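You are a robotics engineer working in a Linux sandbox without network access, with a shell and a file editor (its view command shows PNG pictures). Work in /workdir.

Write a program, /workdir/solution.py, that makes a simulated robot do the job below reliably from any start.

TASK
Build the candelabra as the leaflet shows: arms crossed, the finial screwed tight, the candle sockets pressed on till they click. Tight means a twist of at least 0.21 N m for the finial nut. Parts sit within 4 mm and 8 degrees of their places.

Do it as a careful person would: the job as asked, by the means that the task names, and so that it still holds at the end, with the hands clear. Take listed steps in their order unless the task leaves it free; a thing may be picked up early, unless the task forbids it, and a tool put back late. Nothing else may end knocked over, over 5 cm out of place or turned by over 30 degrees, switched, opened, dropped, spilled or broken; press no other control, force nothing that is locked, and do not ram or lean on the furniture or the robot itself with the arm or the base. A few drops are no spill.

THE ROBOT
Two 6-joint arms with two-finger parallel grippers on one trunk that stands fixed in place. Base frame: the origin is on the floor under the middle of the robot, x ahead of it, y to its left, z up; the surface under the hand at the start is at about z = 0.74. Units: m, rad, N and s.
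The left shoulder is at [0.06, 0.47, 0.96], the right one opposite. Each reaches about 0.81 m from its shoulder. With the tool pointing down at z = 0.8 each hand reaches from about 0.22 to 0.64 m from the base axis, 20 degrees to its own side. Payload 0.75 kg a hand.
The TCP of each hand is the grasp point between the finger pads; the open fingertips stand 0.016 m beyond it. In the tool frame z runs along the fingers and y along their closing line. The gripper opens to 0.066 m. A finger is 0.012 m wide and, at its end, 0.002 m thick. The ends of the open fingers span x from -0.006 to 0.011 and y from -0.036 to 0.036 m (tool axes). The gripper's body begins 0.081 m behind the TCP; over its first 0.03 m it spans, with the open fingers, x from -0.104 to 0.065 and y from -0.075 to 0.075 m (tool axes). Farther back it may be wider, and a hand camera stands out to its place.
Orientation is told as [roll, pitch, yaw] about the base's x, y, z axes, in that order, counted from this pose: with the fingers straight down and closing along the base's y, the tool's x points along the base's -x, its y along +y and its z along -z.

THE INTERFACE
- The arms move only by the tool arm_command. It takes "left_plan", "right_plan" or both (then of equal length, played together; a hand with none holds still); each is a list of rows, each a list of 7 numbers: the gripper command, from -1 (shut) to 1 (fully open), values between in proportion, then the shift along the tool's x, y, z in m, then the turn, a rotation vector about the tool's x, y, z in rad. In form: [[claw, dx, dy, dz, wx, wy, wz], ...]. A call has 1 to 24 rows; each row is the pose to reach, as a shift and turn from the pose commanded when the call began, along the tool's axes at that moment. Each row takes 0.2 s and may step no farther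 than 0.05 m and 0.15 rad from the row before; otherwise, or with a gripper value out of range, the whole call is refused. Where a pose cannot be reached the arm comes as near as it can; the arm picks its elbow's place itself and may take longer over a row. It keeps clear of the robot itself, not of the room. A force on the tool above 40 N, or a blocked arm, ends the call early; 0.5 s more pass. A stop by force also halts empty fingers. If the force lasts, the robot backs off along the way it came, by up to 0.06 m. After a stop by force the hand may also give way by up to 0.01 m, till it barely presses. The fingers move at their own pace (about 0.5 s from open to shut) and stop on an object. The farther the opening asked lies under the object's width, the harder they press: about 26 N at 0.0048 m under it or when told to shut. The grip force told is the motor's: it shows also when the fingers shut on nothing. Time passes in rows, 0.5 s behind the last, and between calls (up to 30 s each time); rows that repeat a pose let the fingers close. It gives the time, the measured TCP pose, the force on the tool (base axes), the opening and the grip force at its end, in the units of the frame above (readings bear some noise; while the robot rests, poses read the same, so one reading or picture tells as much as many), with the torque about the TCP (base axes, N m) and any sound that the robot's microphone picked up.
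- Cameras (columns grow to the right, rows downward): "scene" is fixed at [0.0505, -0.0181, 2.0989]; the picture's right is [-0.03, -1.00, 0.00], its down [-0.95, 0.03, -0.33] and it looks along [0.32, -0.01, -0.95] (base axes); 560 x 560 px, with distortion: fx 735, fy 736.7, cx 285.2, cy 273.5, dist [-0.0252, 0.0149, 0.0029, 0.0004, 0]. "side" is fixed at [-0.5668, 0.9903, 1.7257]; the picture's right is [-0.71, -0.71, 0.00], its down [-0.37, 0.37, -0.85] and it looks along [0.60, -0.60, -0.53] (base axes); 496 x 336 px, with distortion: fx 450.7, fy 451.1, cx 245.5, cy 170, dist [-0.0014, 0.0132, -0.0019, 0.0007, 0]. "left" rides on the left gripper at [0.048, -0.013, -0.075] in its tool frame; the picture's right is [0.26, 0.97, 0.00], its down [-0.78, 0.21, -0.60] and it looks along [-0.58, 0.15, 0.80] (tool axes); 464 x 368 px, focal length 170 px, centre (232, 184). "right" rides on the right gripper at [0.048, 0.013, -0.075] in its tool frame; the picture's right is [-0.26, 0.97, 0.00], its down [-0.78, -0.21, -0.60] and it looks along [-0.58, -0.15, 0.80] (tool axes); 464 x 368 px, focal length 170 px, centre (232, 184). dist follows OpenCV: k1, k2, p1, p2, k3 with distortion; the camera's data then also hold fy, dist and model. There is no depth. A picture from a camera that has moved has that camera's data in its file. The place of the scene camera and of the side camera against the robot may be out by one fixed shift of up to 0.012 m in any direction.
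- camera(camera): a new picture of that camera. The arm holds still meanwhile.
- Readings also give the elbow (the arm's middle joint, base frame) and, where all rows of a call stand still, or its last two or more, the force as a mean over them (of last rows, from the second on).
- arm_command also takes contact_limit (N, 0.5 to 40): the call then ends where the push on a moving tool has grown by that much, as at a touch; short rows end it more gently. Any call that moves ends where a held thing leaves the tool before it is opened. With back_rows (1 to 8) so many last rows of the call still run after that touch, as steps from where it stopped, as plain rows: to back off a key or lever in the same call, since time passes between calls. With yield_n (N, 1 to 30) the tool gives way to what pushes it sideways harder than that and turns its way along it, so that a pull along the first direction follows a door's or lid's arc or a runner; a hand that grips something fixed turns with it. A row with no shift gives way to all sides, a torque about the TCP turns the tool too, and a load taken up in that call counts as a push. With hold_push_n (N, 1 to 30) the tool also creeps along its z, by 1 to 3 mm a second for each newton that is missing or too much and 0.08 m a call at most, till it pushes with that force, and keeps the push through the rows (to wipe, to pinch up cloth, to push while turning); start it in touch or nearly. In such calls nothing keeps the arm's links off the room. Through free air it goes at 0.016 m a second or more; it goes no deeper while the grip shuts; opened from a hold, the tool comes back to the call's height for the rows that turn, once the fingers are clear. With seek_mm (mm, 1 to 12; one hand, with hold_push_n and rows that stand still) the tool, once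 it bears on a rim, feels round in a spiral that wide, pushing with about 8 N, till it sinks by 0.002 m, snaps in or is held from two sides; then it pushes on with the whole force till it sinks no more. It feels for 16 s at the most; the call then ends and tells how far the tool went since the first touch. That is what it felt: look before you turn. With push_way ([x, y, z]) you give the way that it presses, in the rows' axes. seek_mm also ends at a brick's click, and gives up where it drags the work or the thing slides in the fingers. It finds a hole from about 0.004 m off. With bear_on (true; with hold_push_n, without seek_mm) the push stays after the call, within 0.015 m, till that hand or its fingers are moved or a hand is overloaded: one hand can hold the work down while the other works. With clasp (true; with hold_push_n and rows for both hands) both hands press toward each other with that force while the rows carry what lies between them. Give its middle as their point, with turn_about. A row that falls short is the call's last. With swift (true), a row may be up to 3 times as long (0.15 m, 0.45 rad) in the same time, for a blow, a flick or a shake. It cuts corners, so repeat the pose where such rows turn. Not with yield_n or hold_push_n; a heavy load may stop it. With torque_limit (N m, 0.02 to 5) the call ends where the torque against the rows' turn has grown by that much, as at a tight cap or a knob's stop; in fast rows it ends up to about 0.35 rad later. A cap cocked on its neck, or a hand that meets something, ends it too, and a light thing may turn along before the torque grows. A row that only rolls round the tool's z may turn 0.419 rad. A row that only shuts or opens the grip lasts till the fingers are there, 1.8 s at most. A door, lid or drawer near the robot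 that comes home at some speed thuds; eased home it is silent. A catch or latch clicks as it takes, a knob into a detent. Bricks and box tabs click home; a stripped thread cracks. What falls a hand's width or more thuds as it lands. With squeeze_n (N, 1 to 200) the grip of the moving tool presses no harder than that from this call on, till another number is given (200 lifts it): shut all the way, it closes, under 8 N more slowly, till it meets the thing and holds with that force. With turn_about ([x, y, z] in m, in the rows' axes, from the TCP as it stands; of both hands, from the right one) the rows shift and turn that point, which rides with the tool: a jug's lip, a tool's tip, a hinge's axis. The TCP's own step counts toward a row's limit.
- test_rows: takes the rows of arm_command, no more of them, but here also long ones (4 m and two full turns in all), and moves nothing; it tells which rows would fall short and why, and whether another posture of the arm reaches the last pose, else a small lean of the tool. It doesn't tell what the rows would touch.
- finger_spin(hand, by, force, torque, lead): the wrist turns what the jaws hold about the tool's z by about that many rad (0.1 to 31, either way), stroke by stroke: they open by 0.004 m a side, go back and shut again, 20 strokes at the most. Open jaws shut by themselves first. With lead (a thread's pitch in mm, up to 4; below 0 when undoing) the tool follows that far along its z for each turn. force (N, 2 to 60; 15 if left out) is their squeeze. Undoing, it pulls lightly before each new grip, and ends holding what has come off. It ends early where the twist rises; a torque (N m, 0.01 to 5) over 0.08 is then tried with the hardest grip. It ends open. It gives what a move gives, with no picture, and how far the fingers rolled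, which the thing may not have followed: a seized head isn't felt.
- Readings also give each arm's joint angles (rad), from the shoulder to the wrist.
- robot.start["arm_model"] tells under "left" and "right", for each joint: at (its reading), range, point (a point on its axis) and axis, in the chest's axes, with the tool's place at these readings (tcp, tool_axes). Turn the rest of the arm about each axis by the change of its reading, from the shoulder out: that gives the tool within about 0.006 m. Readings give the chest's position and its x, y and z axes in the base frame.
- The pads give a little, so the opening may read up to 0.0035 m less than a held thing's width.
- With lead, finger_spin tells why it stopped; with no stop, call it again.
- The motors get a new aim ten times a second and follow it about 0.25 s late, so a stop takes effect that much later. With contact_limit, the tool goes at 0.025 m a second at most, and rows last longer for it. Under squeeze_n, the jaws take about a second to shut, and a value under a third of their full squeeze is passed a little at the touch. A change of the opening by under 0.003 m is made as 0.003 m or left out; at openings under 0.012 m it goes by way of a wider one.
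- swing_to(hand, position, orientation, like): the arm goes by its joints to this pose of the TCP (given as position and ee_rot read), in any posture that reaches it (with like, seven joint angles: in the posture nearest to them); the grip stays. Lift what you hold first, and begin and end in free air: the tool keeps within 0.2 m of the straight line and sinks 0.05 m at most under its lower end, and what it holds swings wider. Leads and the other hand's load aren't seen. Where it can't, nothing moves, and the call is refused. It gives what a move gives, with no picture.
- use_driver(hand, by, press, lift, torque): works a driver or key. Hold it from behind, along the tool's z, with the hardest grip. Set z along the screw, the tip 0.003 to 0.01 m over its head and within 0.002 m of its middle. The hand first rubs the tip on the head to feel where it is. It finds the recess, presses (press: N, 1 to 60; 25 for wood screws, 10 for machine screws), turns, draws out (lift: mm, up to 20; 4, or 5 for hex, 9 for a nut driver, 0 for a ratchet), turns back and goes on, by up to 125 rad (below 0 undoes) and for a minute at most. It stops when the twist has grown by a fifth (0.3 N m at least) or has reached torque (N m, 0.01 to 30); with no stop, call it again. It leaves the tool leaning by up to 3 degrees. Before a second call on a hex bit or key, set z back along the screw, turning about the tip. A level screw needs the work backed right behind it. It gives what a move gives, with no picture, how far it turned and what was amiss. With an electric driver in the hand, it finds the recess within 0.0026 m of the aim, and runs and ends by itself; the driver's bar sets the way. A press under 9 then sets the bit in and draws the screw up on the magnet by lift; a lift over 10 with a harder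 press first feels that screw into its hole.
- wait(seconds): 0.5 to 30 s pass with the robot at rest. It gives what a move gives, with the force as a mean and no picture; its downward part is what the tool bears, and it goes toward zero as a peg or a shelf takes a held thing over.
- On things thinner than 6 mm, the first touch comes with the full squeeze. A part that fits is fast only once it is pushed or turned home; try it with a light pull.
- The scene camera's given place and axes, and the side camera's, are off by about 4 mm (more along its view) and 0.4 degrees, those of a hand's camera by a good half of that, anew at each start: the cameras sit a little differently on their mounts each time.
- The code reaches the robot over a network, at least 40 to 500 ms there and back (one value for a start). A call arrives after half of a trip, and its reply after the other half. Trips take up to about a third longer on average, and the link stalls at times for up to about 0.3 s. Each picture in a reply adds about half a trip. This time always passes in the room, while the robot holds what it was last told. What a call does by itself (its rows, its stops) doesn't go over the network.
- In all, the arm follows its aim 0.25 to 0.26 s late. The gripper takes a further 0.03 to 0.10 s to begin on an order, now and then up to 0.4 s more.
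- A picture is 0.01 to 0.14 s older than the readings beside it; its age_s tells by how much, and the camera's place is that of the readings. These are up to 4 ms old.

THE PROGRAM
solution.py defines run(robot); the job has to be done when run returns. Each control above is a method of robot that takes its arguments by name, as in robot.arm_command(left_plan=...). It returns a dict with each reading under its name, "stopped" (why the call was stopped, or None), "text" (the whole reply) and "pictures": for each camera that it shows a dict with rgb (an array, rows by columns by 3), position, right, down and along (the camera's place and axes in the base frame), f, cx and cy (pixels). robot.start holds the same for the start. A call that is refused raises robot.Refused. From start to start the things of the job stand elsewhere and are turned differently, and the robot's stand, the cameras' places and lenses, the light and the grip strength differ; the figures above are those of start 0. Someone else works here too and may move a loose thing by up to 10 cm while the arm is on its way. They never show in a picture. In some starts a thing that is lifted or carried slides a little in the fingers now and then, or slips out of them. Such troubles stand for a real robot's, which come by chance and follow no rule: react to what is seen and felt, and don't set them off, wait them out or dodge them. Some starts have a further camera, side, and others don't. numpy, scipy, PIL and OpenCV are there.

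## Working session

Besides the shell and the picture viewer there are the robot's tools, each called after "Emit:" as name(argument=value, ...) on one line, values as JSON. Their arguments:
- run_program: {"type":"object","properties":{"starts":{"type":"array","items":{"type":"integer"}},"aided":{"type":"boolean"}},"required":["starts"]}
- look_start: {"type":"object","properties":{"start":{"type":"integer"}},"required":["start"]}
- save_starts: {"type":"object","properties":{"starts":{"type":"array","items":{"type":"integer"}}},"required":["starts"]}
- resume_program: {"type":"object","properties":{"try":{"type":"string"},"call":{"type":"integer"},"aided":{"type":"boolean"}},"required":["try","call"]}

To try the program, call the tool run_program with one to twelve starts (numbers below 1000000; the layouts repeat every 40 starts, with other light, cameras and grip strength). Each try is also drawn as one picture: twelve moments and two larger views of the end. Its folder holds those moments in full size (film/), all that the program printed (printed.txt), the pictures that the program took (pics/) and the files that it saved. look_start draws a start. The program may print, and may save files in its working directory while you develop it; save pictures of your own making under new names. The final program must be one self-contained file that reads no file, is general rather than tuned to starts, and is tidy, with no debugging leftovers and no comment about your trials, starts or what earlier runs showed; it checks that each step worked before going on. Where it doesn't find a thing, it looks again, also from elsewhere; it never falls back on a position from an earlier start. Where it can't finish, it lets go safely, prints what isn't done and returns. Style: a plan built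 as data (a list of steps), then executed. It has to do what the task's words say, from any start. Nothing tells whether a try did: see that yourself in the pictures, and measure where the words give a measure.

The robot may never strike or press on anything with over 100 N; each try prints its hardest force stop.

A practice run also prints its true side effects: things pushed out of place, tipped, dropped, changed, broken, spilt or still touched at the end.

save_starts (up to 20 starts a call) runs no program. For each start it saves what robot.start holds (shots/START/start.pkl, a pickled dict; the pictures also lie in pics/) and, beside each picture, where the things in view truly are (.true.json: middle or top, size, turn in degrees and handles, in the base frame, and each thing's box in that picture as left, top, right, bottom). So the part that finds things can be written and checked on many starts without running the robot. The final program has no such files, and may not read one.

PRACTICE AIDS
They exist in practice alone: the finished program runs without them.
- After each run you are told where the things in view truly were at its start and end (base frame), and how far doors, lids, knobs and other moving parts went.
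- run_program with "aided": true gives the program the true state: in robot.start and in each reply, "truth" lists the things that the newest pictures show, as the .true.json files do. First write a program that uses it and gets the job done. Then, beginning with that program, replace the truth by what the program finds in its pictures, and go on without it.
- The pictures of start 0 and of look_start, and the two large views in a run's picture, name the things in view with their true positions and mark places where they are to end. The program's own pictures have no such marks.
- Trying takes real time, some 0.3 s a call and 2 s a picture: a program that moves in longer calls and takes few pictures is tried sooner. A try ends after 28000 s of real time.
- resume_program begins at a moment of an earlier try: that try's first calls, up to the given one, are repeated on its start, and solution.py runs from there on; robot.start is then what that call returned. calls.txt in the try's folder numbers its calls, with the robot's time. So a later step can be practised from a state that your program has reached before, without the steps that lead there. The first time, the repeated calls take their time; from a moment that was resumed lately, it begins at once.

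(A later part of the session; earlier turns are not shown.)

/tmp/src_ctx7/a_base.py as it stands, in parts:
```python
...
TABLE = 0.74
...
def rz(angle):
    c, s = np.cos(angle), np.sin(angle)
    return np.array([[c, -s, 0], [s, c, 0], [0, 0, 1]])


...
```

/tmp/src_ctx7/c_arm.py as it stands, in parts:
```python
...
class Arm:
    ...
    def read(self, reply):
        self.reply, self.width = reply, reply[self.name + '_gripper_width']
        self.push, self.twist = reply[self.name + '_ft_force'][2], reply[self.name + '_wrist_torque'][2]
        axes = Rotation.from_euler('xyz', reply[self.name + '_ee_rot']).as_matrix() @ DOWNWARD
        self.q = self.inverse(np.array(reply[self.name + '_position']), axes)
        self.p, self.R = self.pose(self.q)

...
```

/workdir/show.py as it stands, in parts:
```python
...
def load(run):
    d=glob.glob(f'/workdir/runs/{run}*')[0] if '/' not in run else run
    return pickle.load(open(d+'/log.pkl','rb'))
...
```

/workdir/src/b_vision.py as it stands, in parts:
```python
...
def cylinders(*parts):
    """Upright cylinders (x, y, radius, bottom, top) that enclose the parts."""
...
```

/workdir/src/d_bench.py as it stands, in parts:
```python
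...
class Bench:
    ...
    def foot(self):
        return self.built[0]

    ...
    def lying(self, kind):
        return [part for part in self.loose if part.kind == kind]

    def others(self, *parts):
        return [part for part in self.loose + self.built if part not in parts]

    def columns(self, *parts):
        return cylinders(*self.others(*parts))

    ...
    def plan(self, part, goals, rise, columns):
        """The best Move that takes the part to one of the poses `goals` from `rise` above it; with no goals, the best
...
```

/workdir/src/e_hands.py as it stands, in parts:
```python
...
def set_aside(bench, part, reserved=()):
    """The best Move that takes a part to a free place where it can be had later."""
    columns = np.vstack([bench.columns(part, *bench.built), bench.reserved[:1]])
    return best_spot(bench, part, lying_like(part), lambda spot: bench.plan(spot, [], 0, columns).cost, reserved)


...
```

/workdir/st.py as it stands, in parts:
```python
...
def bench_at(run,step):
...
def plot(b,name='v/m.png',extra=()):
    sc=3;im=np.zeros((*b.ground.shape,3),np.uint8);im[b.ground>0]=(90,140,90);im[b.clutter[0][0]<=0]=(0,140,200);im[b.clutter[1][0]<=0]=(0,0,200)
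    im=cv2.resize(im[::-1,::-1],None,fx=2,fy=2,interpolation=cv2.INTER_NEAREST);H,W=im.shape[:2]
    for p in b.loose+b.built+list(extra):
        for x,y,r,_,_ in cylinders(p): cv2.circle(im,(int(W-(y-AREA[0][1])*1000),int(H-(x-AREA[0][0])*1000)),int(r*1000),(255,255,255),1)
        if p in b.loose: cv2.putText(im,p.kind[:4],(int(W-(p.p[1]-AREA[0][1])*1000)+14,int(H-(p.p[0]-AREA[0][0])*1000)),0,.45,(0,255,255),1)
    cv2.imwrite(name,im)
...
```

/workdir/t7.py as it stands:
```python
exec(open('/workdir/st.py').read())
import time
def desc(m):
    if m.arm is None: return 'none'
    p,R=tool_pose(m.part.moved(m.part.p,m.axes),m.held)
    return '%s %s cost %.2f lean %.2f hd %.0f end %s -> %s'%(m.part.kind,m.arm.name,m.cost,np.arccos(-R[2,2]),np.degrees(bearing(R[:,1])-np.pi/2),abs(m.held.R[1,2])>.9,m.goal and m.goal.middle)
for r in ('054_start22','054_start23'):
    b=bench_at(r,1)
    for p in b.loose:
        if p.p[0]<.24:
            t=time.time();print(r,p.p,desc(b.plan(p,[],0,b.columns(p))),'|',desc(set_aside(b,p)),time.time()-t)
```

```bash
cd /workdir && grep -v "fit \|sink" runs/056_start28/printed_full.txt | cut -c1-420 | tail -30; echo; grep -v "fit \|sink" runs/056_start22/printed_full.txt | cut -c1-200 | tail -32
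```

```text
[0 0s] == step 0 find the parts real 0
[51 86s]   scan [('foot', 302, -64, 0.57), ('rack', 457, -304, 0.48), ('arm', 501, 154, 0.9), ('arm', 322, 78, 0.88), ('purp', 333, 164, 0.95), ('purp', 248, 186, 0.94), ('pink', 398, 266, 0.87), ('fini', 380, 169, 0.81, 'lying'), ('spac', 233, 269, 0.93), ('ring', 308, -276, 0.66), ('sock', 421, -76, 0.81), ('ring', 233, -428, 0.65), ('sock', 284, -180, 0.78), ('ring', 499, -475, 0.6), ('sock', 516, -298, 0.74), ('r
[51 86s] == step 1 bring the foot within reach of both hands real 119
[51 86s]   pick arm [0.3219 0.0777] left cost 0.04 lean 0.00 -> [0.375 0.34  0.74 ]
[54 102s] Could not bring the foot within reach of both hands: the arm is not where it was.
[73 149s]   scan [('foot', 302, -64, 0.57), ('rack', 457, -304, 0.48), ('arm', 501, 154, 0.9), ('purp', 333, 164, 0.95), ('purp', 248, 186, 0.94), ('pink', 398, 266, 0.87), ('fini', 380, 169, 0.81, 'lying'), ('spac', 233, 269, 0.93), ('ring', 308, -276, 0.66), ('sock', 421, -76, 0.81), ('ring', 233, -428, 0.65), ('sock', 284, -180, 0.78), ('ring', 499, -475, 0.6), ('sock', 516, -298, 0.74), ('ring', 204, -291, 0.35),
[73 149s] == step 1 bring the foot within reach of both hands real 157
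[73 149s]   pick finial [0.3797 0.1695] left cost 2.11 lean 0.00 -> [0.416  0.1559 0.7543]
[87 177s]   held [-24.1   0.2   4.6] w 0.0268 gf 29.5
[105 213s]   scan [('foot', 302, -64, 0.57), ('rack', 457, -304, 0.48), ('arm', 501, 154, 0.9), ('purp', 333, 164, 0.95), ('purp', 248, 186, 0.94), ('pink', 398, 266, 0.87), ('spac', 233, 269, 0.93), ('ring', 308, -276, 0.66), ('sock', 421, -76, 0.81), ('ring', 233, -428, 0.65), ('sock', 284, -180, 0.78), ('ring', 499, -475, 0.6), ('sock', 516, -298, 0.74), ('ring', 204, -291, 0.35), ('sock', 584, -376, 0.72), ('cand
[105 213s] Could not bring the foot within reach of both hands: there is no way to move the arm.
[113 226s]   scan [('foot', 302, -64, 0.57), ('rack', 457, -304, 0.48), ('arm', 501, 154, 0.9), ('purp', 333, 164, 0.95), ('purp', 248, 186, 0.94), ('pink', 398, 266, 0.87), ('spac', 233, 269, 0.93), ('ring', 308, -276, 0.66), ('sock', 421, -76, 0.81), ('ring', 233, -428, 0.65), ('sock', 284, -180, 0.78), ('ring', 499, -475, 0.6), ('sock', 516, -298, 0.74), ('ring', 204, -291, 0.35), ('sock', 584, -376, 0.72), ('cand
[113 226s] == step 1 bring the foot within reach of both hands real 199
[113 226s] Could not bring the foot within reach of both hands: there is no way to move the arm.
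[114 226s]   scan [('foot', 302, -64, 0.57), ('rack', 457, -304, 0.48), ('arm', 501, 154, 0.9), ('purp', 333, 164, 0.95), ('purp', 248, 186, 0.94), ('pink', 398, 266, 0.87), ('spac', 233, 269, 0.93), ('ring', 308, -276, 0.66), ('sock', 421, -76, 0.81), ('ring', 233, -428, 0.65), ('sock', 284, -180, 0.78), ('ring', 499, -475, 0.6), ('sock', 516, -298, 0.74), ('ring', 204, -291, 0.35), ('sock', 584, -376, 0.72), ('cand
[114 226s] == step 1 bring the foot within reach of both hands real 202
[114 226s] Could not bring the foot within reach of both hands: there is no way to move the arm.
[115 226s]   scan [('foot', 302, -64, 0.57), ('rack', 457, -304, 0.48), ('arm', 501, 154, 0.9), ('purp', 333, 164, 0.95), ('purp', 248, 186, 0.94), ('pink', 398, 266, 0.87), ('spac', 233, 269, 0.93), ('ring', 308, -276, 0.66), ('sock', 421, -76, 0.81), ('ring', 233, -428, 0.65), ('sock', 284, -180, 0.78), ('ring', 499, -475, 0.6), ('sock', 516, -298, 0.74), ('ring', 204, -291, 0.35), ('sock', 584, -376, 0.72), ('cand
[115 226s] == step 1 bring the foot within reach of both hands real 206
[115 226s] Could not bring the foot within reach of both hands: there is no way to move the arm.
[116 226s]   scan [('foot', 302, -64, 0.57), ('rack', 457, -304, 0.48), ('arm', 501, 154, 0.9), ('purp', 333, 164, 0.95), ('purp', 248, 186, 0.94), ('pink', 398, 266, 0.87), ('spac', 233, 269, 0.93), ('ring', 308, -276, 0.66), ('sock', 421, -76, 0.81), ('ring', 233, -428, 0.65), ('sock', 284, -180, 0.78), ('ring', 499, -475, 0.6), ('sock', 516, -298, 0.74), ('ring', 204, -291, 0.35), ('sock', 584, -376, 0.72), ('cand
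[116 226s] == step 1 bring the foot within reach of both hands real 209
[116 226s] Could not bring the foot within reach of both hands: there is no way to move the arm.
[117 226s]   scan [('foot', 302, -64, 0.57), ('rack', 457, -304, 0.48), ('arm', 501, 154, 0.9), ('purp', 333, 164, 0.95), ('purp', 248, 186, 0.94), ('pink', 398, 266, 0.87), ('spac', 233, 269, 0.93), ('ring', 308, -276, 0.66), ('sock', 421, -76, 0.81), ('ring', 233, -428, 0.65), ('sock', 284, -180, 0.78), ('ring', 499, -475, 0.6), ('sock', 516, -298, 0.74), ('ring', 204, -291, 0.35), ('sock', 584, -376, 0.72), ('cand
[117 226s] Not done: bring the foot within reach of both hands; thread the first purple bead; thread the spacer; thread the pink bead; thread the first arm; thread the second purple bead; thread the second arm across the first; start the finial on its thread; screw the finial tight; put on drip ring 1; put on drip ring 2; put on drip ring 3; put on drip ring 4; put on socket 1; press socket 1 until it clicks; put on 

[298 490s]   held [ 0.1  0.1 28.4] w 0.0267 gf 20.6
[309 513s] == step 9 screw the finial tight real 348
[387 652s]   ! arm_command ['stopped in row 4 (left hand): the torque grew by the amount asked; the commanded pose is now the measured one']
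[429 704s] The finial is tightened to 0.41 N m.
[433 707s] == step 10 put on drip ring 1 real 455
[433 707s]   pick ring [ 0.3482 -0.4043] right cost 2.46 lean 0.60 -> [0.349  0.1349 0.8777]
[448 732s]   held [ 6.2 -0.1 23. ] w 0.0512 gf 21.2
[457 746s] == step 11 put on drip ring 2 real 473
[457 746s]   pick ring [ 0.2993 -0.1933] right cost 0.32 lean 0.45 -> [0.4241 0.0255 0.9218]
[469 763s]   held [ 4.5 -0.  19.5] w 0.0508 gf 21.2
[485 789s] == step 12 put on drip ring 3 real 495
[485 789s]   pick ring [ 0.2258 -0.1119] right cost 1.53 lean 0.15 -> [0.2368 0.0559 0.9224]
[497 806s]   held [ 1.9  0.1 17.8] w 0.0498 gf 20.6
[510 829s] == step 13 put on drip ring 4 real 517
[510 829s] Could not put on drip ring 4: there is no way to move the ring.
[518 849s]   scan [('foot', 330, 41, 0.53), ('rack', 496, -212, 0.62), ('sock', 306, -315, 0.8), ('sock', 231, -175, 0.74), ('ring', 470, 1, 0.67), ('cand', 492, -290, 0.0), ('cand', 495, -238, 0.0), 
[518 849s] == step 13 put on drip ring 4 real 528
[518 849s] Could not put on drip ring 4: there is no way to move the ring.
[519 849s]   scan [('foot', 330, 41, 0.53), ('rack', 496, -212, 0.62), ('sock', 306, -315, 0.8), ('sock', 231, -175, 0.74), ('ring', 470, 1, 0.67), ('cand', 492, -290, 0.0), ('cand', 495, -238, 0.0), 
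[519 849s] == step 13 put on drip ring 4 real 536
[519 849s] Could not put on drip ring 4: there is no way to move the ring.
[520 849s]   scan [('foot', 330, 41, 0.53), ('rack', 496, -212, 0.62), ('sock', 306, -315, 0.8), ('sock', 231, -175, 0.74), ('ring', 470, 1, 0.67), ('cand', 492, -290, 0.0), ('cand', 495, -238, 0.0), 
[520 849s] == step 13 put on drip ring 4 real 545
[520 849s] Could not put on drip ring 4: there is no way to move the ring.
[521 849s]   scan [('foot', 330, 41, 0.53), ('rack', 496, -212, 0.62), ('sock', 306, -315, 0.8), ('sock', 231, -175, 0.74), ('ring', 470, 1, 0.67), ('cand', 492, -290, 0.0), ('cand', 495, -238, 0.0), 
[521 849s] == step 13 put on drip ring 4 real 553
[521 849s] Could not put on drip ring 4: there is no way to move the ring.
[522 849s]   scan [('foot', 330, 41, 0.53), ('rack', 496, -212, 0.62), ('sock', 306, -315, 0.8), ('sock', 231, -175, 0.74), ('ring', 470, 1, 0.67), ('cand', 492, -290, 0.0), ('cand', 495, -238, 0.0), 
[522 849s] == step 13 put on drip ring 4 real 561
[522 849s] Could not put on drip ring 4: there is no way to move the ring.
[523 849s]   scan [('foot', 330, 41, 0.53), ('rack', 496, -212, 0.62), ('sock', 306, -315, 0.8), ('sock', 231, -175, 0.74), ('ring', 470, 1, 0.67), ('cand', 492, -290, 0.0), ('cand', 495, -238, 0.0), 
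[523 849s] Not done: put on drip ring 4; put on socket 1; press socket 1 until it clicks; put on socket 2; press socket 2 until it clicks; put on socket 3; press socket 3 until it clicks; put on socke
```

```bash
cd /workdir && cat > t13.py <<'E'
exec(open('/workdir/st.py').read())
exec(open('/workdir/t7.py').read().split('import time')[1].split('for r in')[0])
import time
b=bench_at('056_start22',13)
plot(b,'v/a.png')
ring=b.lying('ring')[0]
print(ring.p,[(p.kind,p.p) for p in b.loose])
print('pick only',desc(b.plan(ring,[],0,b.columns(ring))))
print('aside',desc(set_aside(b,ring)))
crown_=np.array([(*b.station[:2], 0.115, TABLE, TABLE + 0.2)])
late=np.vstack([crown_, cylinders(*b.lying('rack'), *b.lying('candle'))])
print('station',b.station,b.foot.p,'late',desc(b.plan(ring,[],0,late)))
for skip in b.others(ring):
    m=b.plan(ring,[],0,b.columns(ring,skip))
    if m.arm: print('without',skip.kind,skip.p,desc(m))
b=bench_at('056_start28',1)
a=b.lying('arm')[1];a.p=np.array([.294,.031,TABLE]);a.R=rz(np.radians(167))
plot(b,'v/b.png')
print('pick only',desc(b.plan(a,[],0,b.columns(a))))
for skip in b.others(a):
    m=b.plan(a,[],0,b.columns(a,skip))
    if m.arm: print('without',skip.kind,skip.p,desc(m))
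cv2.imwrite('v/m.png',np.vstack([cv2.imread('v/a.png')[100:],cv2.imread('v/b.png')[100:]]))
E
python t13.py
```

```text
[0.4705 0.0013 0.74  ] [('rack', array([ 0.4963, -0.212 ,  0.74  ])), ('socket', array([ 0.3057, -0.3152,  0.74  ])), ('socket', array([ 0.2308, -0.1754,  0.74  ])), ('ring', array([0.4705, 0.0013, 0.74  ])), ('candle', array([ 0.4918, -0.2898,  0.746 ])), ('candle', array([ 0.4948, -0.2379,  0.746 ])), ('candle', array([ 0.4979, -0.186 ,  0.746 ])), ('candle', array([ 0.5009, -0.1341,  0.746 ])), ('socket', array([ 0.3742, -0.125 ,  0.74  ])), ('socket', array([ 0.3755, -0.2003,  0.74  ]))]
pick only none
aside none
station [0.31 0.03 0.74] [0.3301 0.0407 0.7415] late ring right cost 2.32 lean 0.60 hd -250 end False -> None
without ring [0.424  0.0251 0.9175] ring right cost 1.36 lean 0.60 hd 90 end False -> None
pick only arm left cost 2.18 lean 0.15 hd -42 end False -> None
without rack [ 0.4575 -0.304   0.74  ] arm left cost 2.18 lean 0.15 hd -42 end False -> None
without arm [0.5013 0.1544 0.74  ] arm left cost 2.18 lean 0.15 hd -42 end False -> None
without purple bead [0.3332 0.1638 0.74  ] arm left cost 2.18 lean 0.15 hd -42 end False -> None
without purple bead [0.2483 0.1857 0.74  ] arm left cost 2.18 lean 0.15 hd -42 end False -> None
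without pink bead [0.398  0.2658 0.74  ] arm left cost 2.18 lean 0.15 hd -42 end False -> None
without finial [0.3797 0.1695 0.7543] arm left cost 2.18 lean 0.15 hd -42 end False -> None
without spacer [0.2332 0.269  0.74  ] arm left cost 2.18 lean 0.15 hd -42 end False -> None
without ring [ 0.3078 -0.2757  0.74  ] arm left cost 2.18 lean 0.15 hd -42 end False -> None
without socket [ 0.4208 -0.0759  0.74  ] arm left cost 2.18 lean 0.15 hd -42 end False -> None
without ring [ 0.2329 -0.4283  0.74  ] arm left cost 2.18 lean 0.15 hd -42 end False -> None
without socket [ 0.284  -0.1797  0.74  ] arm left cost 2.18 lean 0.15 hd -42 end False -> None
without ring [ 0.4992 -0.4746  0.74  ] arm left cost 2.18 lean 0.15 hd -42 end False -> None
without socket [ 0.5165 -0.2979  0.74  ] arm left cost 2.18 lean 0.15 hd -42 end False -> None
without ring [ 0.2038 -0.2914  0.74  ] arm left cost 2.18 lean 0.15 hd -42 end False -> None
without socket [ 0.5841 -0.3763  0.74  ] arm left cost 2.18 lean 0.15 hd -42 end False -> None
without candle [ 0.4569 -0.382   0.746 ] arm left cost 2.18 lean 0.15 hd -42 end False -> None
without candle [ 0.4573 -0.33    0.746 ] arm left cost 2.18 lean 0.15 hd -42 end False -> None
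without candle [ 0.4577 -0.278   0.746 ] arm left cost 2.18 lean 0.15 hd -42 end False -> None
without candle [ 0.4581 -0.226   0.746 ] arm left cost 2.18 lean 0.15 hd -42 end False -> None
without foot [ 0.3016 -0.064   0.74  ] arm left cost 0.00 lean 0.00 hd -42 end False -> None
without rod [ 0.3016 -0.064   0.74  ] arm left cost 2.18 lean 0.15 hd -42 end False -> None
```

View /workdir/v/m.png

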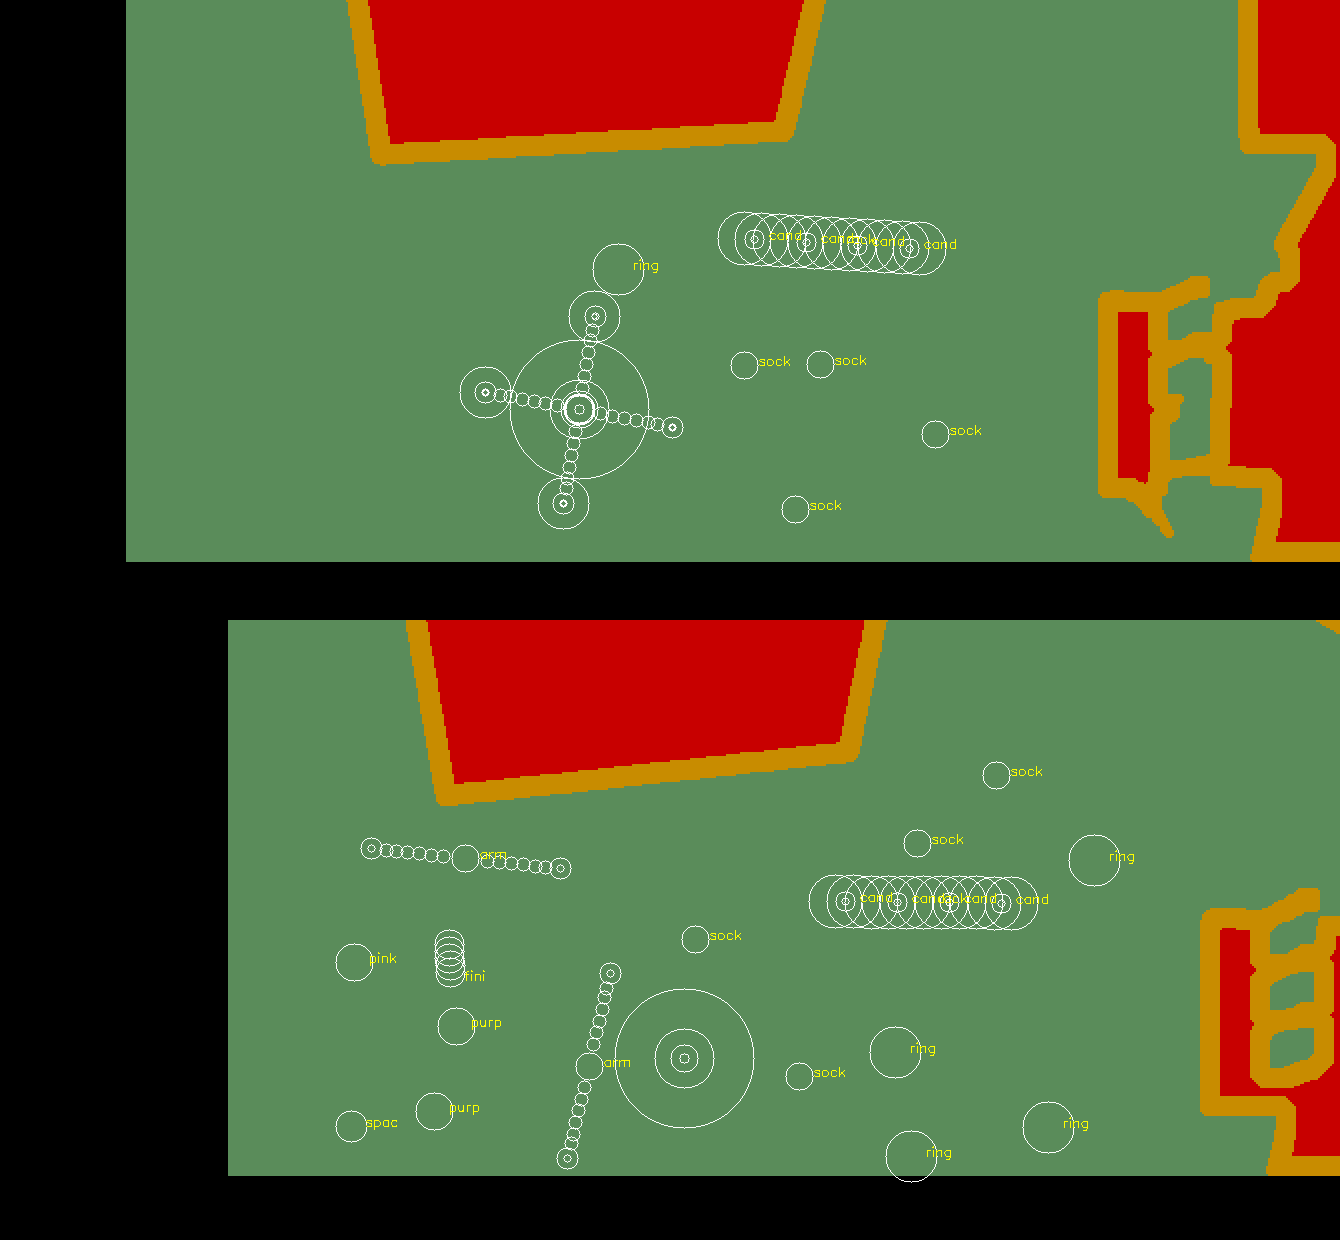

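```bash
cd /workdir && grep -H "not where it was" runs/04[0-9]_*/printed_full.txt runs/05*/printed_full.txt | cut -c1-170 | tail -30; ls runs | tail -5; ls runs/056_start28
```

```text
runs/042_start0/printed_full.txt:[556 900s] FAILED Failed('the socket is not where it was')
runs/043_start0/printed_full.txt:[559 901s] Could not put on socket 1: the socket is not where it was.
runs/044_start2/printed_full.txt:[252 396s] Could not start the finial on its thread: the finial is not where it was.
runs/044_start2/printed_full.txt:[276 449s] Could not start the finial on its thread: the finial is not where it was.
runs/044_start3/printed_full.txt:[303 447s] Could not start the finial on its thread: the finial is not where it was.
runs/044_start4/printed_full.txt:[123 244s] Could not thread the spacer: the spacer is not where it was.
runs/044_start4/printed_full.txt:[239 458s] Could not start the finial on its thread: the finial is not where it was.
runs/044_start4/printed_full.txt:[249 485s] Could not start the finial on its thread: the finial is not where it was.
runs/046_start5/printed_full.txt:[71 121s] Could not bring the foot within reach of both hands: the socket is not where it was.
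runs/046_start7/printed_full.txt:[263 452s] Could not start the finial on its thread: the finial is not where it was.
runs/046_start9/printed_full.txt:[199 342s] Could not thread the second arm across the first: the arm is not where it was.
runs/053_start10/printed_full.txt:[400 560s] Could not start the finial on its thread: the finial is not where it was.
runs/053_start14/printed_full.txt:[275 538s] Could not start the finial on its thread: the finial is not where it was.
runs/054_start10/printed_full.txt:[200 318s] Could not thread the first arm: the arm is not where it was.
runs/054_start19/printed_full.txt:[218 401s] Could not start the finial on its thread: the finial is not where it was.
runs/054_start21/printed_full.txt:[245 419s] Could not start the finial on its thread: the finial is not where it was.
runs/054_start22/printed_full.txt:[73 142s] Could not bring the foot within reach of both hands: the socket is not where it was.
runs/054_start25/printed_full.txt:[55 103s] Could not bring the foot within reach of both hands: the socket is not where it was.
runs/056_start10/printed_full.txt:[75 125s] Could not bring the foot within reach of both hands: the pink bead is not where it was.
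runs/056_start28/printed_full.txt:[54 102s] Could not bring the foot within reach of both hands: the arm is not where it was.
runs/056_start30/printed_full.txt:[273 433s] Could not start the finial on its thread: the finial is not where it was.
runs/056_start30/printed_full.txt:[290 466s] Could not start the finial on its thread: the finial is not where it was.
runs/056_start30/printed_full.txt:[306 496s] Could not start the finial on its thread: the finial is not where it was.
runs/056_start30/printed_full.txt:[322 526s] Could not start the finial on its thread: the finial is not where it was.
runs/056_start30/printed_full.txt:[354 578s] Could not start the finial on its thread: the finial is not where it was.
runs/056_start6/printed_full.txt:[237 393s] Could not thread the second purple bead: the purple bead is not where it was.
056_start31
056_start32
056_start6
056_start8
056_start9
calls.txt
film
film.png
log.pkl
pics
printed.txt
printed_full.txt
solution.py
```

```bash
cd /workdir && cat > t14.py <<'E'
import pickle,glob,numpy as np,re
for f in sorted(glob.glob('runs/04[4-9]*/log.pkl')+glob.glob('runs/05*/log.pkl')):
    D=pickle.load(open(f,'rb'));last={}
    txt=open(f.replace('log.pkl','printed_full.txt')).read().split('\n')
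    held=[int(re.match(r'\[(\d+)',l).group(1)) for l in txt if ' held ' in l]
    prev=None
    for v in D['views']:
        if not v['truth']: continue
        for t in v['truth']:
            key=t.get('id',None) or t['name']
            p=np.array(t.get('middle',t.get('top')))
            last.setdefault('_keys',set()).update(t.keys())
    print(f,last.get('_keys'));print(D['views'][30]['truth'][:3]);break
E
python t14.py
```

```text
runs/044_start1/log.pkl {'tilt', 'foot_top_z', 'yaw', 'centre', 'name', 'size'}
[{'name': 'candelabra foot', 'centre': [0.324, 0.013, 0.824], 'size': [0.14, 0.14, 0.169], 'yaw': -17.0, 'tilt': 0, 'foot_top_z': [0.74, 0.909]}, {'name': 'faceted bead', 'centre': [0.324, -0.009, 0.964], 'size': [0.038, 0.036, 0.028], 'yaw': -65.0, 'tilt': 1, 'foot_top_z': [0.95, 0.979]}, {'name': 'gem spacer', 'centre': [0.469, 0.318, 0.746], 'size': [0.032, 0.03, 0.013], 'yaw': -137.0, 'tilt': 0, 'foot_top_z': [0.74, 0.753]}]
```

```bash
cd /workdir && cat > t14.py <<'E'
import pickle,glob,numpy as np,re
for f in sorted(glob.glob('runs/04[4-9]*/log.pkl')+glob.glob('runs/05*/log.pkl')):
    D=pickle.load(open(f,'rb'))
    txt=open(f.replace('log.pkl','printed_full.txt')).read().split('\n')
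    ev=[(int(re.match(r'\[(\d+)',l).group(1)),l) for l in txt if re.match(r'\[\d+',l)]
    known=None;lastn=0
    for v in D['views']:
        if not v['truth']: continue
        if known is None: known=[(t['name'],np.array(t['centre'])) for t in v['truth']];continue
        for t in v['truth']:
            p=np.array(t['centre'])
            if t['foot_top_z'][0]>.75: continue
            if not any(n==t['name'] and np.linalg.norm(p[:2]-q[:2])<.012 for n,q in known):
                recent=[l for n,l in ev if v['n']-32<n<=v['n'] and ' held ' in l]
                known.append((t['name'],p))
                if not recent and v['by']!='look_round':
                    d=min(np.linalg.norm(p[:2]-q[:2]) for n,q in known[:-1] if n==t['name']) if any(n==t['name'] for n,q in known[:-1]) else -1
                    if t['name']=='candelabra foot' and v['by']=='slide_foot': continue
                    print(f[5:-8],v['n'],v['by'],t['name'],p,'tilt',t['tilt'],'moved %.3f'%d,[l for n,l in ev if n<=v['n'] and 'pick' in l][-1:][0][:50] if [l for n,l in ev if n<=v['n'] and 'pick' in l] else '')
E
python t14.py | cut -c1-190
```

```text
044_start1 784 put_down drip ring [0.42  0.235 0.747] tilt 0 moved 0.257 [488 877s]   pick ring [0.5514 0.0117] left cost 0
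044_start3 689 put_down drip ring [0.347 0.217 0.747] tilt 0 moved 0.066 [463 702s]   pick ring [0.3895 0.2664] left cost 0
044_start4 280 put_down finial nut [0.412 0.407 0.754] tilt 90 moved 0.154 [256 499s]   pick finial [0.5642 0.4165] left cost
044_start4 662 put_down drip ring [0.314 0.223 0.747] tilt 0 moved 0.140 [463 871s]   pick ring [0.4653 0.1901] left cost 0
053_start13 102 scan candelabra foot [0.314 0.035 0.824] tilt 0 moved 0.181 [53 87s]   pick arm [0.328  0.0274] left cost 0.00
053_start14 100 scan candelabra foot [0.309 0.028 0.824] tilt 0 moved 0.103 [52 108s]   pick ring [ 0.2859 -0.0562] right cost
054_start16 73 scan candelabra foot [0.373 0.    0.824] tilt 0 moved 0.180 [73 149s]   pick ring [ 0.396  -0.1035] right cost
054_start19 317 put_down finial nut [0.437 0.191 0.762] tilt 0 moved 0.110 [253 468s]   pick finial [0.3328 0.2497] left cost
054_start19 385 put_down finial nut [0.394 0.237 0.762] tilt 0 moved 0.049 [321 622s]   pick finial [0.4357 0.1907] left cost
054_start25 346 put_down finial nut [0.478 0.222 0.762] tilt 0 moved 0.265 [278 423s]   pick finial [0.4086 0.476 ] left cost
056_start28 54 pick_up candelabra arm [0.294 0.031 0.763] tilt 0 moved 0.055 [51 86s]   pick arm [0.3219 0.0777] left cost 0.04
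056_start8 830 put_down taper candle [ 0.393 -0.274  0.794] tilt 0 moved 0.076 [774 1170s]   pick candle [ 0.4321 -0.0681] right 
```

```bash
cd /workdir && cat > t14.py <<'E'
import pickle,glob,numpy as np,re
N=0
for f in sorted(glob.glob('runs/04[4-9]*/log.pkl')+glob.glob('runs/05*/log.pkl')):
    D=pickle.load(open(f,'rb'));N+=1
    txt=open(f.replace('log.pkl','printed_full.txt')).read().split('\n')
    for F in D['fits']:
        if F['by'] not in ('confirm',): continue
        v=D['views'][F['view']]
        if v['by']!='pick_up' or not v['truth']: continue
        k,p,R=F['before'][0]
        if k=='socket':
            if F['support']<.45: print(f[5:-8],v['n'],'socket',p,F['support'])
            continue
        d=min([np.linalg.norm(np.array(t['centre'][:2])-p[:2]) for t in v['truth']]+[1])
        if d>(.03 if k=='finial' else .01): print(f[5:-8],v['n'],k,p,'%.3f'%d,F['support'])
print(N)
E
python t14.py | cut -c1-190
```

```text
044_start2 252 finial [0.35561608 0.4440803  0.7545    ] 0.048 0.1254006
044_start4 123 spacer [0.41390826 0.11419391 0.74      ] 0.074 0.07406431
045_start3 316 pink bead [0.50814296 0.36087052 0.75788682] 0.017 0.9166667
045_start3 331 pink bead [0.50159074 0.34320342 0.75788682] 0.014 1.0
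045_start3 542 purple bead [0.40900742 0.39745542 0.74952428] 0.012 0.8674699
046_start2 426 ring [ 0.60237383 -0.3524291   0.74      ] 0.011 0.9297416
046_start2 489 ring [ 0.64699938 -0.21277883  0.74      ] 0.010 0.9736842
046_start5 71 socket [ 0.38769369 -0.02925065  0.74      ] 0.4442266
046_start5 210 pink bead [0.41491902 0.4704045  0.74      ] 0.010 0.8433735
046_start6 95 purple bead [0.58452181 0.31517625 0.74      ] 0.012 0.8915663
046_start6 119 spacer [0.39018862 0.35137794 0.74      ] 0.010 1.0
046_start6 220 arm [0.56515529 0.20164313 0.74      ] 0.012 0.7558428
046_start9 199 arm [0.37974045 0.22383672 0.74      ] 0.077 0.091337785
046_start9 455 ring [ 0.51300272 -0.35368885  0.74      ] 0.011 0.67114764
052_start9 535 candle [ 0.55693965 -0.07788126  0.746     ] 0.011 0.85420716
052_start9 557 candle [ 0.56704132 -0.02687188  0.746     ] 0.010 0.974359
053_start13 163 pink bead [0.6323678 0.3399421 0.74     ] 0.010 0.85714287
053_start13 257 finial [0.53145107 0.28634842 0.75430946] 0.031 0.9411084
054_start10 200 arm [0.51687794 0.24178861 0.74      ] 0.075 0.21810521
054_start22 73 socket [0.20533196 0.04848116 0.74      ] 0.26132682
054_start25 55 socket [0.33531012 0.07168618 0.74      ] 0.36509264
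054_start26 99 purple bead [0.55369173 0.3710825  0.74      ] 0.010 0.8674699
054_start26 420 ring [0.40801809 0.36909063 0.74      ] 0.010 0.98245615
056_start23 139 spacer [0.4105144  0.43530722 0.74      ] 0.011 0.92708176
056_start23 159 pink bead [0.54186286 0.26648403 0.74      ] 0.010 0.93670887
056_start28 54 arm [0.32194108 0.07772563 0.74      ] 0.054 0.0019931267
056_start32 72 purple bead [0.55018055 0.33371927 0.74      ] 0.010 0.9518072
056_start6 116 purple bead [0.58428501 0.31566261 0.74      ] 0.012 0.8795181
056_start6 237 purple bead [0.44196296 0.19923037 0.75788682] 0.015 0.6691926
056_start6 255 purple bead [0.44318487 0.19773107 0.75788682] 0.016 1.0
056_start6 299 arm [0.56496948 0.20200035 0.74      ] 0.011 0.8525208
056_start9 423 ring [ 0.51382093 -0.35396724  0.74      ] 0.012 0.6339781
056_start9 513 candle [ 0.54745451 -0.12891362  0.746     ] 0.010 0.92227095
056_start9 534 candle [ 0.55749758 -0.07789268  0.746     ] 0.011 0.8491374
056_start9 551 candle [ 0.56754066 -0.02687174  0.746     ] 0.012 0.92442256
056_start9 572 ring [ 0.64935036 -0.06382304  0.74      ] 0.010 0.71929824
056_start9 754 candle [ 0.5105174  -0.26050976  0.74      ] 0.011 0.85148513
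056_start9 783 candle [ 0.53741143 -0.17993457  0.746     ] 0.014 0.81161314
056_start9 807 candle [ 0.44965208 -0.17087027  0.74      ] 0.010 0.897228
51
```

```bash
cd /workdir && grep -n "Could not" runs/056_start29/printed_full.txt | cut -c1-150 | head -3; n=$(grep -n "Could not" runs/056_start29/printed_full.txt | head -1 | cut -d: -f1); sed -n "$((n-22)),$((n+6))p" runs/056_start29/printed_full.txt | cut -c1-170; cat an6.py; python an6.py | tail -20
```

```text
180:[604 1038s] Could not put on socket 2: the pin is not to be seen.
202:[727 1311s] Could not put on socket 2: stopped in row 7 (right hand): the held thing left the tool; the commanded pose is now the measured one.
251:[985 1839s] Could not press socket 2 until it clicks: the socket does not click.
[549 938s]    fit 191 gauge socket sup 0.79 d [-0.7  0.7 -1.7] [-0.6 -0.7 -0. ]
[549 938s]   held [10.9 -0.  30.5] w 0.027 gf 27.1
[551 942s]    fit 192 gauge socket sup 0.80 d [-0.4 -0.5  1.2] [ 1.1 -0.6  0. ]
[551 942s]    fit 196 locate pin sup 0.87 d [0.  0.1 0. ] [0. 0. 0.]
[558 957s]    sink from [0.4064 0.0581 0.9343] to [0.4067 0.0576 0.9248] want 0.9249 F [0.3, -0.5, 0.7]
[562 960s]    fit 200 locate pin sup 0.87 d [0.1 0.2 0. ] [0. 0. 0.]
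[562 960s]    fit 201 check socket sup 0.89 d [-0.4 -0.5  0.2] [0. 0. 0.]
[562 960s] == step 15 press socket 1 until it clicks real 586
[568 978s]    fit 205 locate pin sup 0.85 d [ 0.  -0.1  0. ] [0. 0. 0.]
[568 978s]    fit 206 check socket sup 0.80 d [-0.4 -0.2  0.3] [0. 0. 0.]
[572 986s]    sink from [0.4059 0.0574 0.962 ] to [0.4059 0.0572 0.9591] want 0.9564 F [-3.9, 3.9, 3.0]
[576 990s]   ! arm_command ['heard: snap']
[578 993s] == step 16 put on socket 2 real 609
[578 993s]   pick socket [ 0.6317 -0.3397] right cost 1.22 lean 0.30 -> [0.2813 0.1063 0.8844]
[584 1010s]    fit 207 confirm socket sup 0.74 d [0.2 0.2 0. ] [0. 0. 0.]
[584 1010s]    fit 208 identify socket 1 views sup 0.74 [ 0.6319 -0.3395  0.757 ] tilt 0 yaw 0
[594 1021s]    fit 209 gauge socket sup 0.76 d [ 1.7  0.3 -1. ] [-0.2  1.   0. ]
[594 1021s]   held [ 4.9 -0.  31.2] w 0.027 gf 26.9
[596 1027s]    fit 210 gauge socket sup 0.82 d [-0.   0.7 -0.1] [ 0.5 -0.2 -0. ]
[596 1027s]    fit 214 locate pin sup 0.87 d [ 0.1 -0.2  0. ] [0. 0. 0.]
[600 1034s]    sink from [0.2812 0.1042 0.8918] to [0.2809 0.1026 0.8859] want 0.8836 F [-2.5, -4.2, 1.5]
[604 1038s]    fit 218 locate pin sup 0.29 d [-0.  -2.8  0. ] [0. 0. 0.]
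[604 1038s] Could not put on socket 2: the pin is not to be seen.
[612 1054s]    fit 219 find_foot foot sup 0.71 d [1.3 0.4 0. ] [0. 0. 0.]
[619 1071s]    fit 227 <genexpr> socket sup 0.38 d [-1.3  0.3 -1.8] [0. 0. 0.]
[619 1071s]    fit 228 <genexpr> socket sup 0.34 d [ 0.9 -1.  -1.5] [0. 0. 0.]
[619 1071s]    fit 229 <genexpr> socket sup 0.36 d [ 1.7 -2.9 -2. ] [0. 0. 0.]
[619 1071s]    fit 230 <genexpr> socket sup 0.32 d [ 0.1 -3.2 -1.5] [0. 0. 0.]
[619 1071s]    fit 231 <genexpr> socket sup 0.25 d [ 2.7 -2.8 -1.5] [0. 0. 0.]
exec(open('/workdir/show.py').read().split("if __name__")[0])
import re,collections
S=collections.defaultdict(list)
for d in sorted(sum((glob.glob(f'/workdir/runs/{r}_*') for r in sys.argv[1:]),[])):
    try: D=load(d)
    except Exception: continue
    calls={c['n']:c for c in D['calls']};err={v['h']:v['error'] for v in D['views']}
    L=open(d+'/printed_full.txt').read().split('\n');step=''
    for l in L:
        if '== step' in l: step=l
        m=re.match(r'\[(\d+) .*sink from \[(.*)\] to \[(.*)\] want ([\d.]+) F \[(.*)\]',l)
        if m and ('put on' in step or 'put in' in step):
            n=int(m[1]);a,b=(np.array(m[k].split(),float) for k in(2,3));kind='socket' if 'socket' in step else 'ring' if 'ring' in step else 'candle'
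            rest,mouth,depth=CROWN[kind];mz=float(m[4])+depth+.003
            S[kind,'from'].append((a[2]-mz)*1e3)
            if b[2]>=mz-depth: S[kind,'miss'].append((b[2]-mz)*1e3)
            else:
                S[kind,'in'].append((b[2]-mz)*1e3)
                c0,c1=calls[n],calls.get(n+1)
                A=ARMS[c0['h']];A.error=err[c0['h']];z=b[2]+A.pose(c1['q'])[0][2]-A.pose(c0['q'])[0][2]
                S[kind,'low'].append((z-(mz-mouth+rest))*1e3);S[kind,'F'].append(c1['F'][2])
                if kind=='socket' and (S[kind,'low'][-1]>3.5 or c1['F'][2]>7): print(d[-12:],n,'low %.1f F %.1f'%(S[kind,'low'][-1],c1['F'][2]))
for k in sorted(S): print(k,len(S[k]),np.percentile(S[k],[0,2,10,50,90,98,100]).round(1))
```

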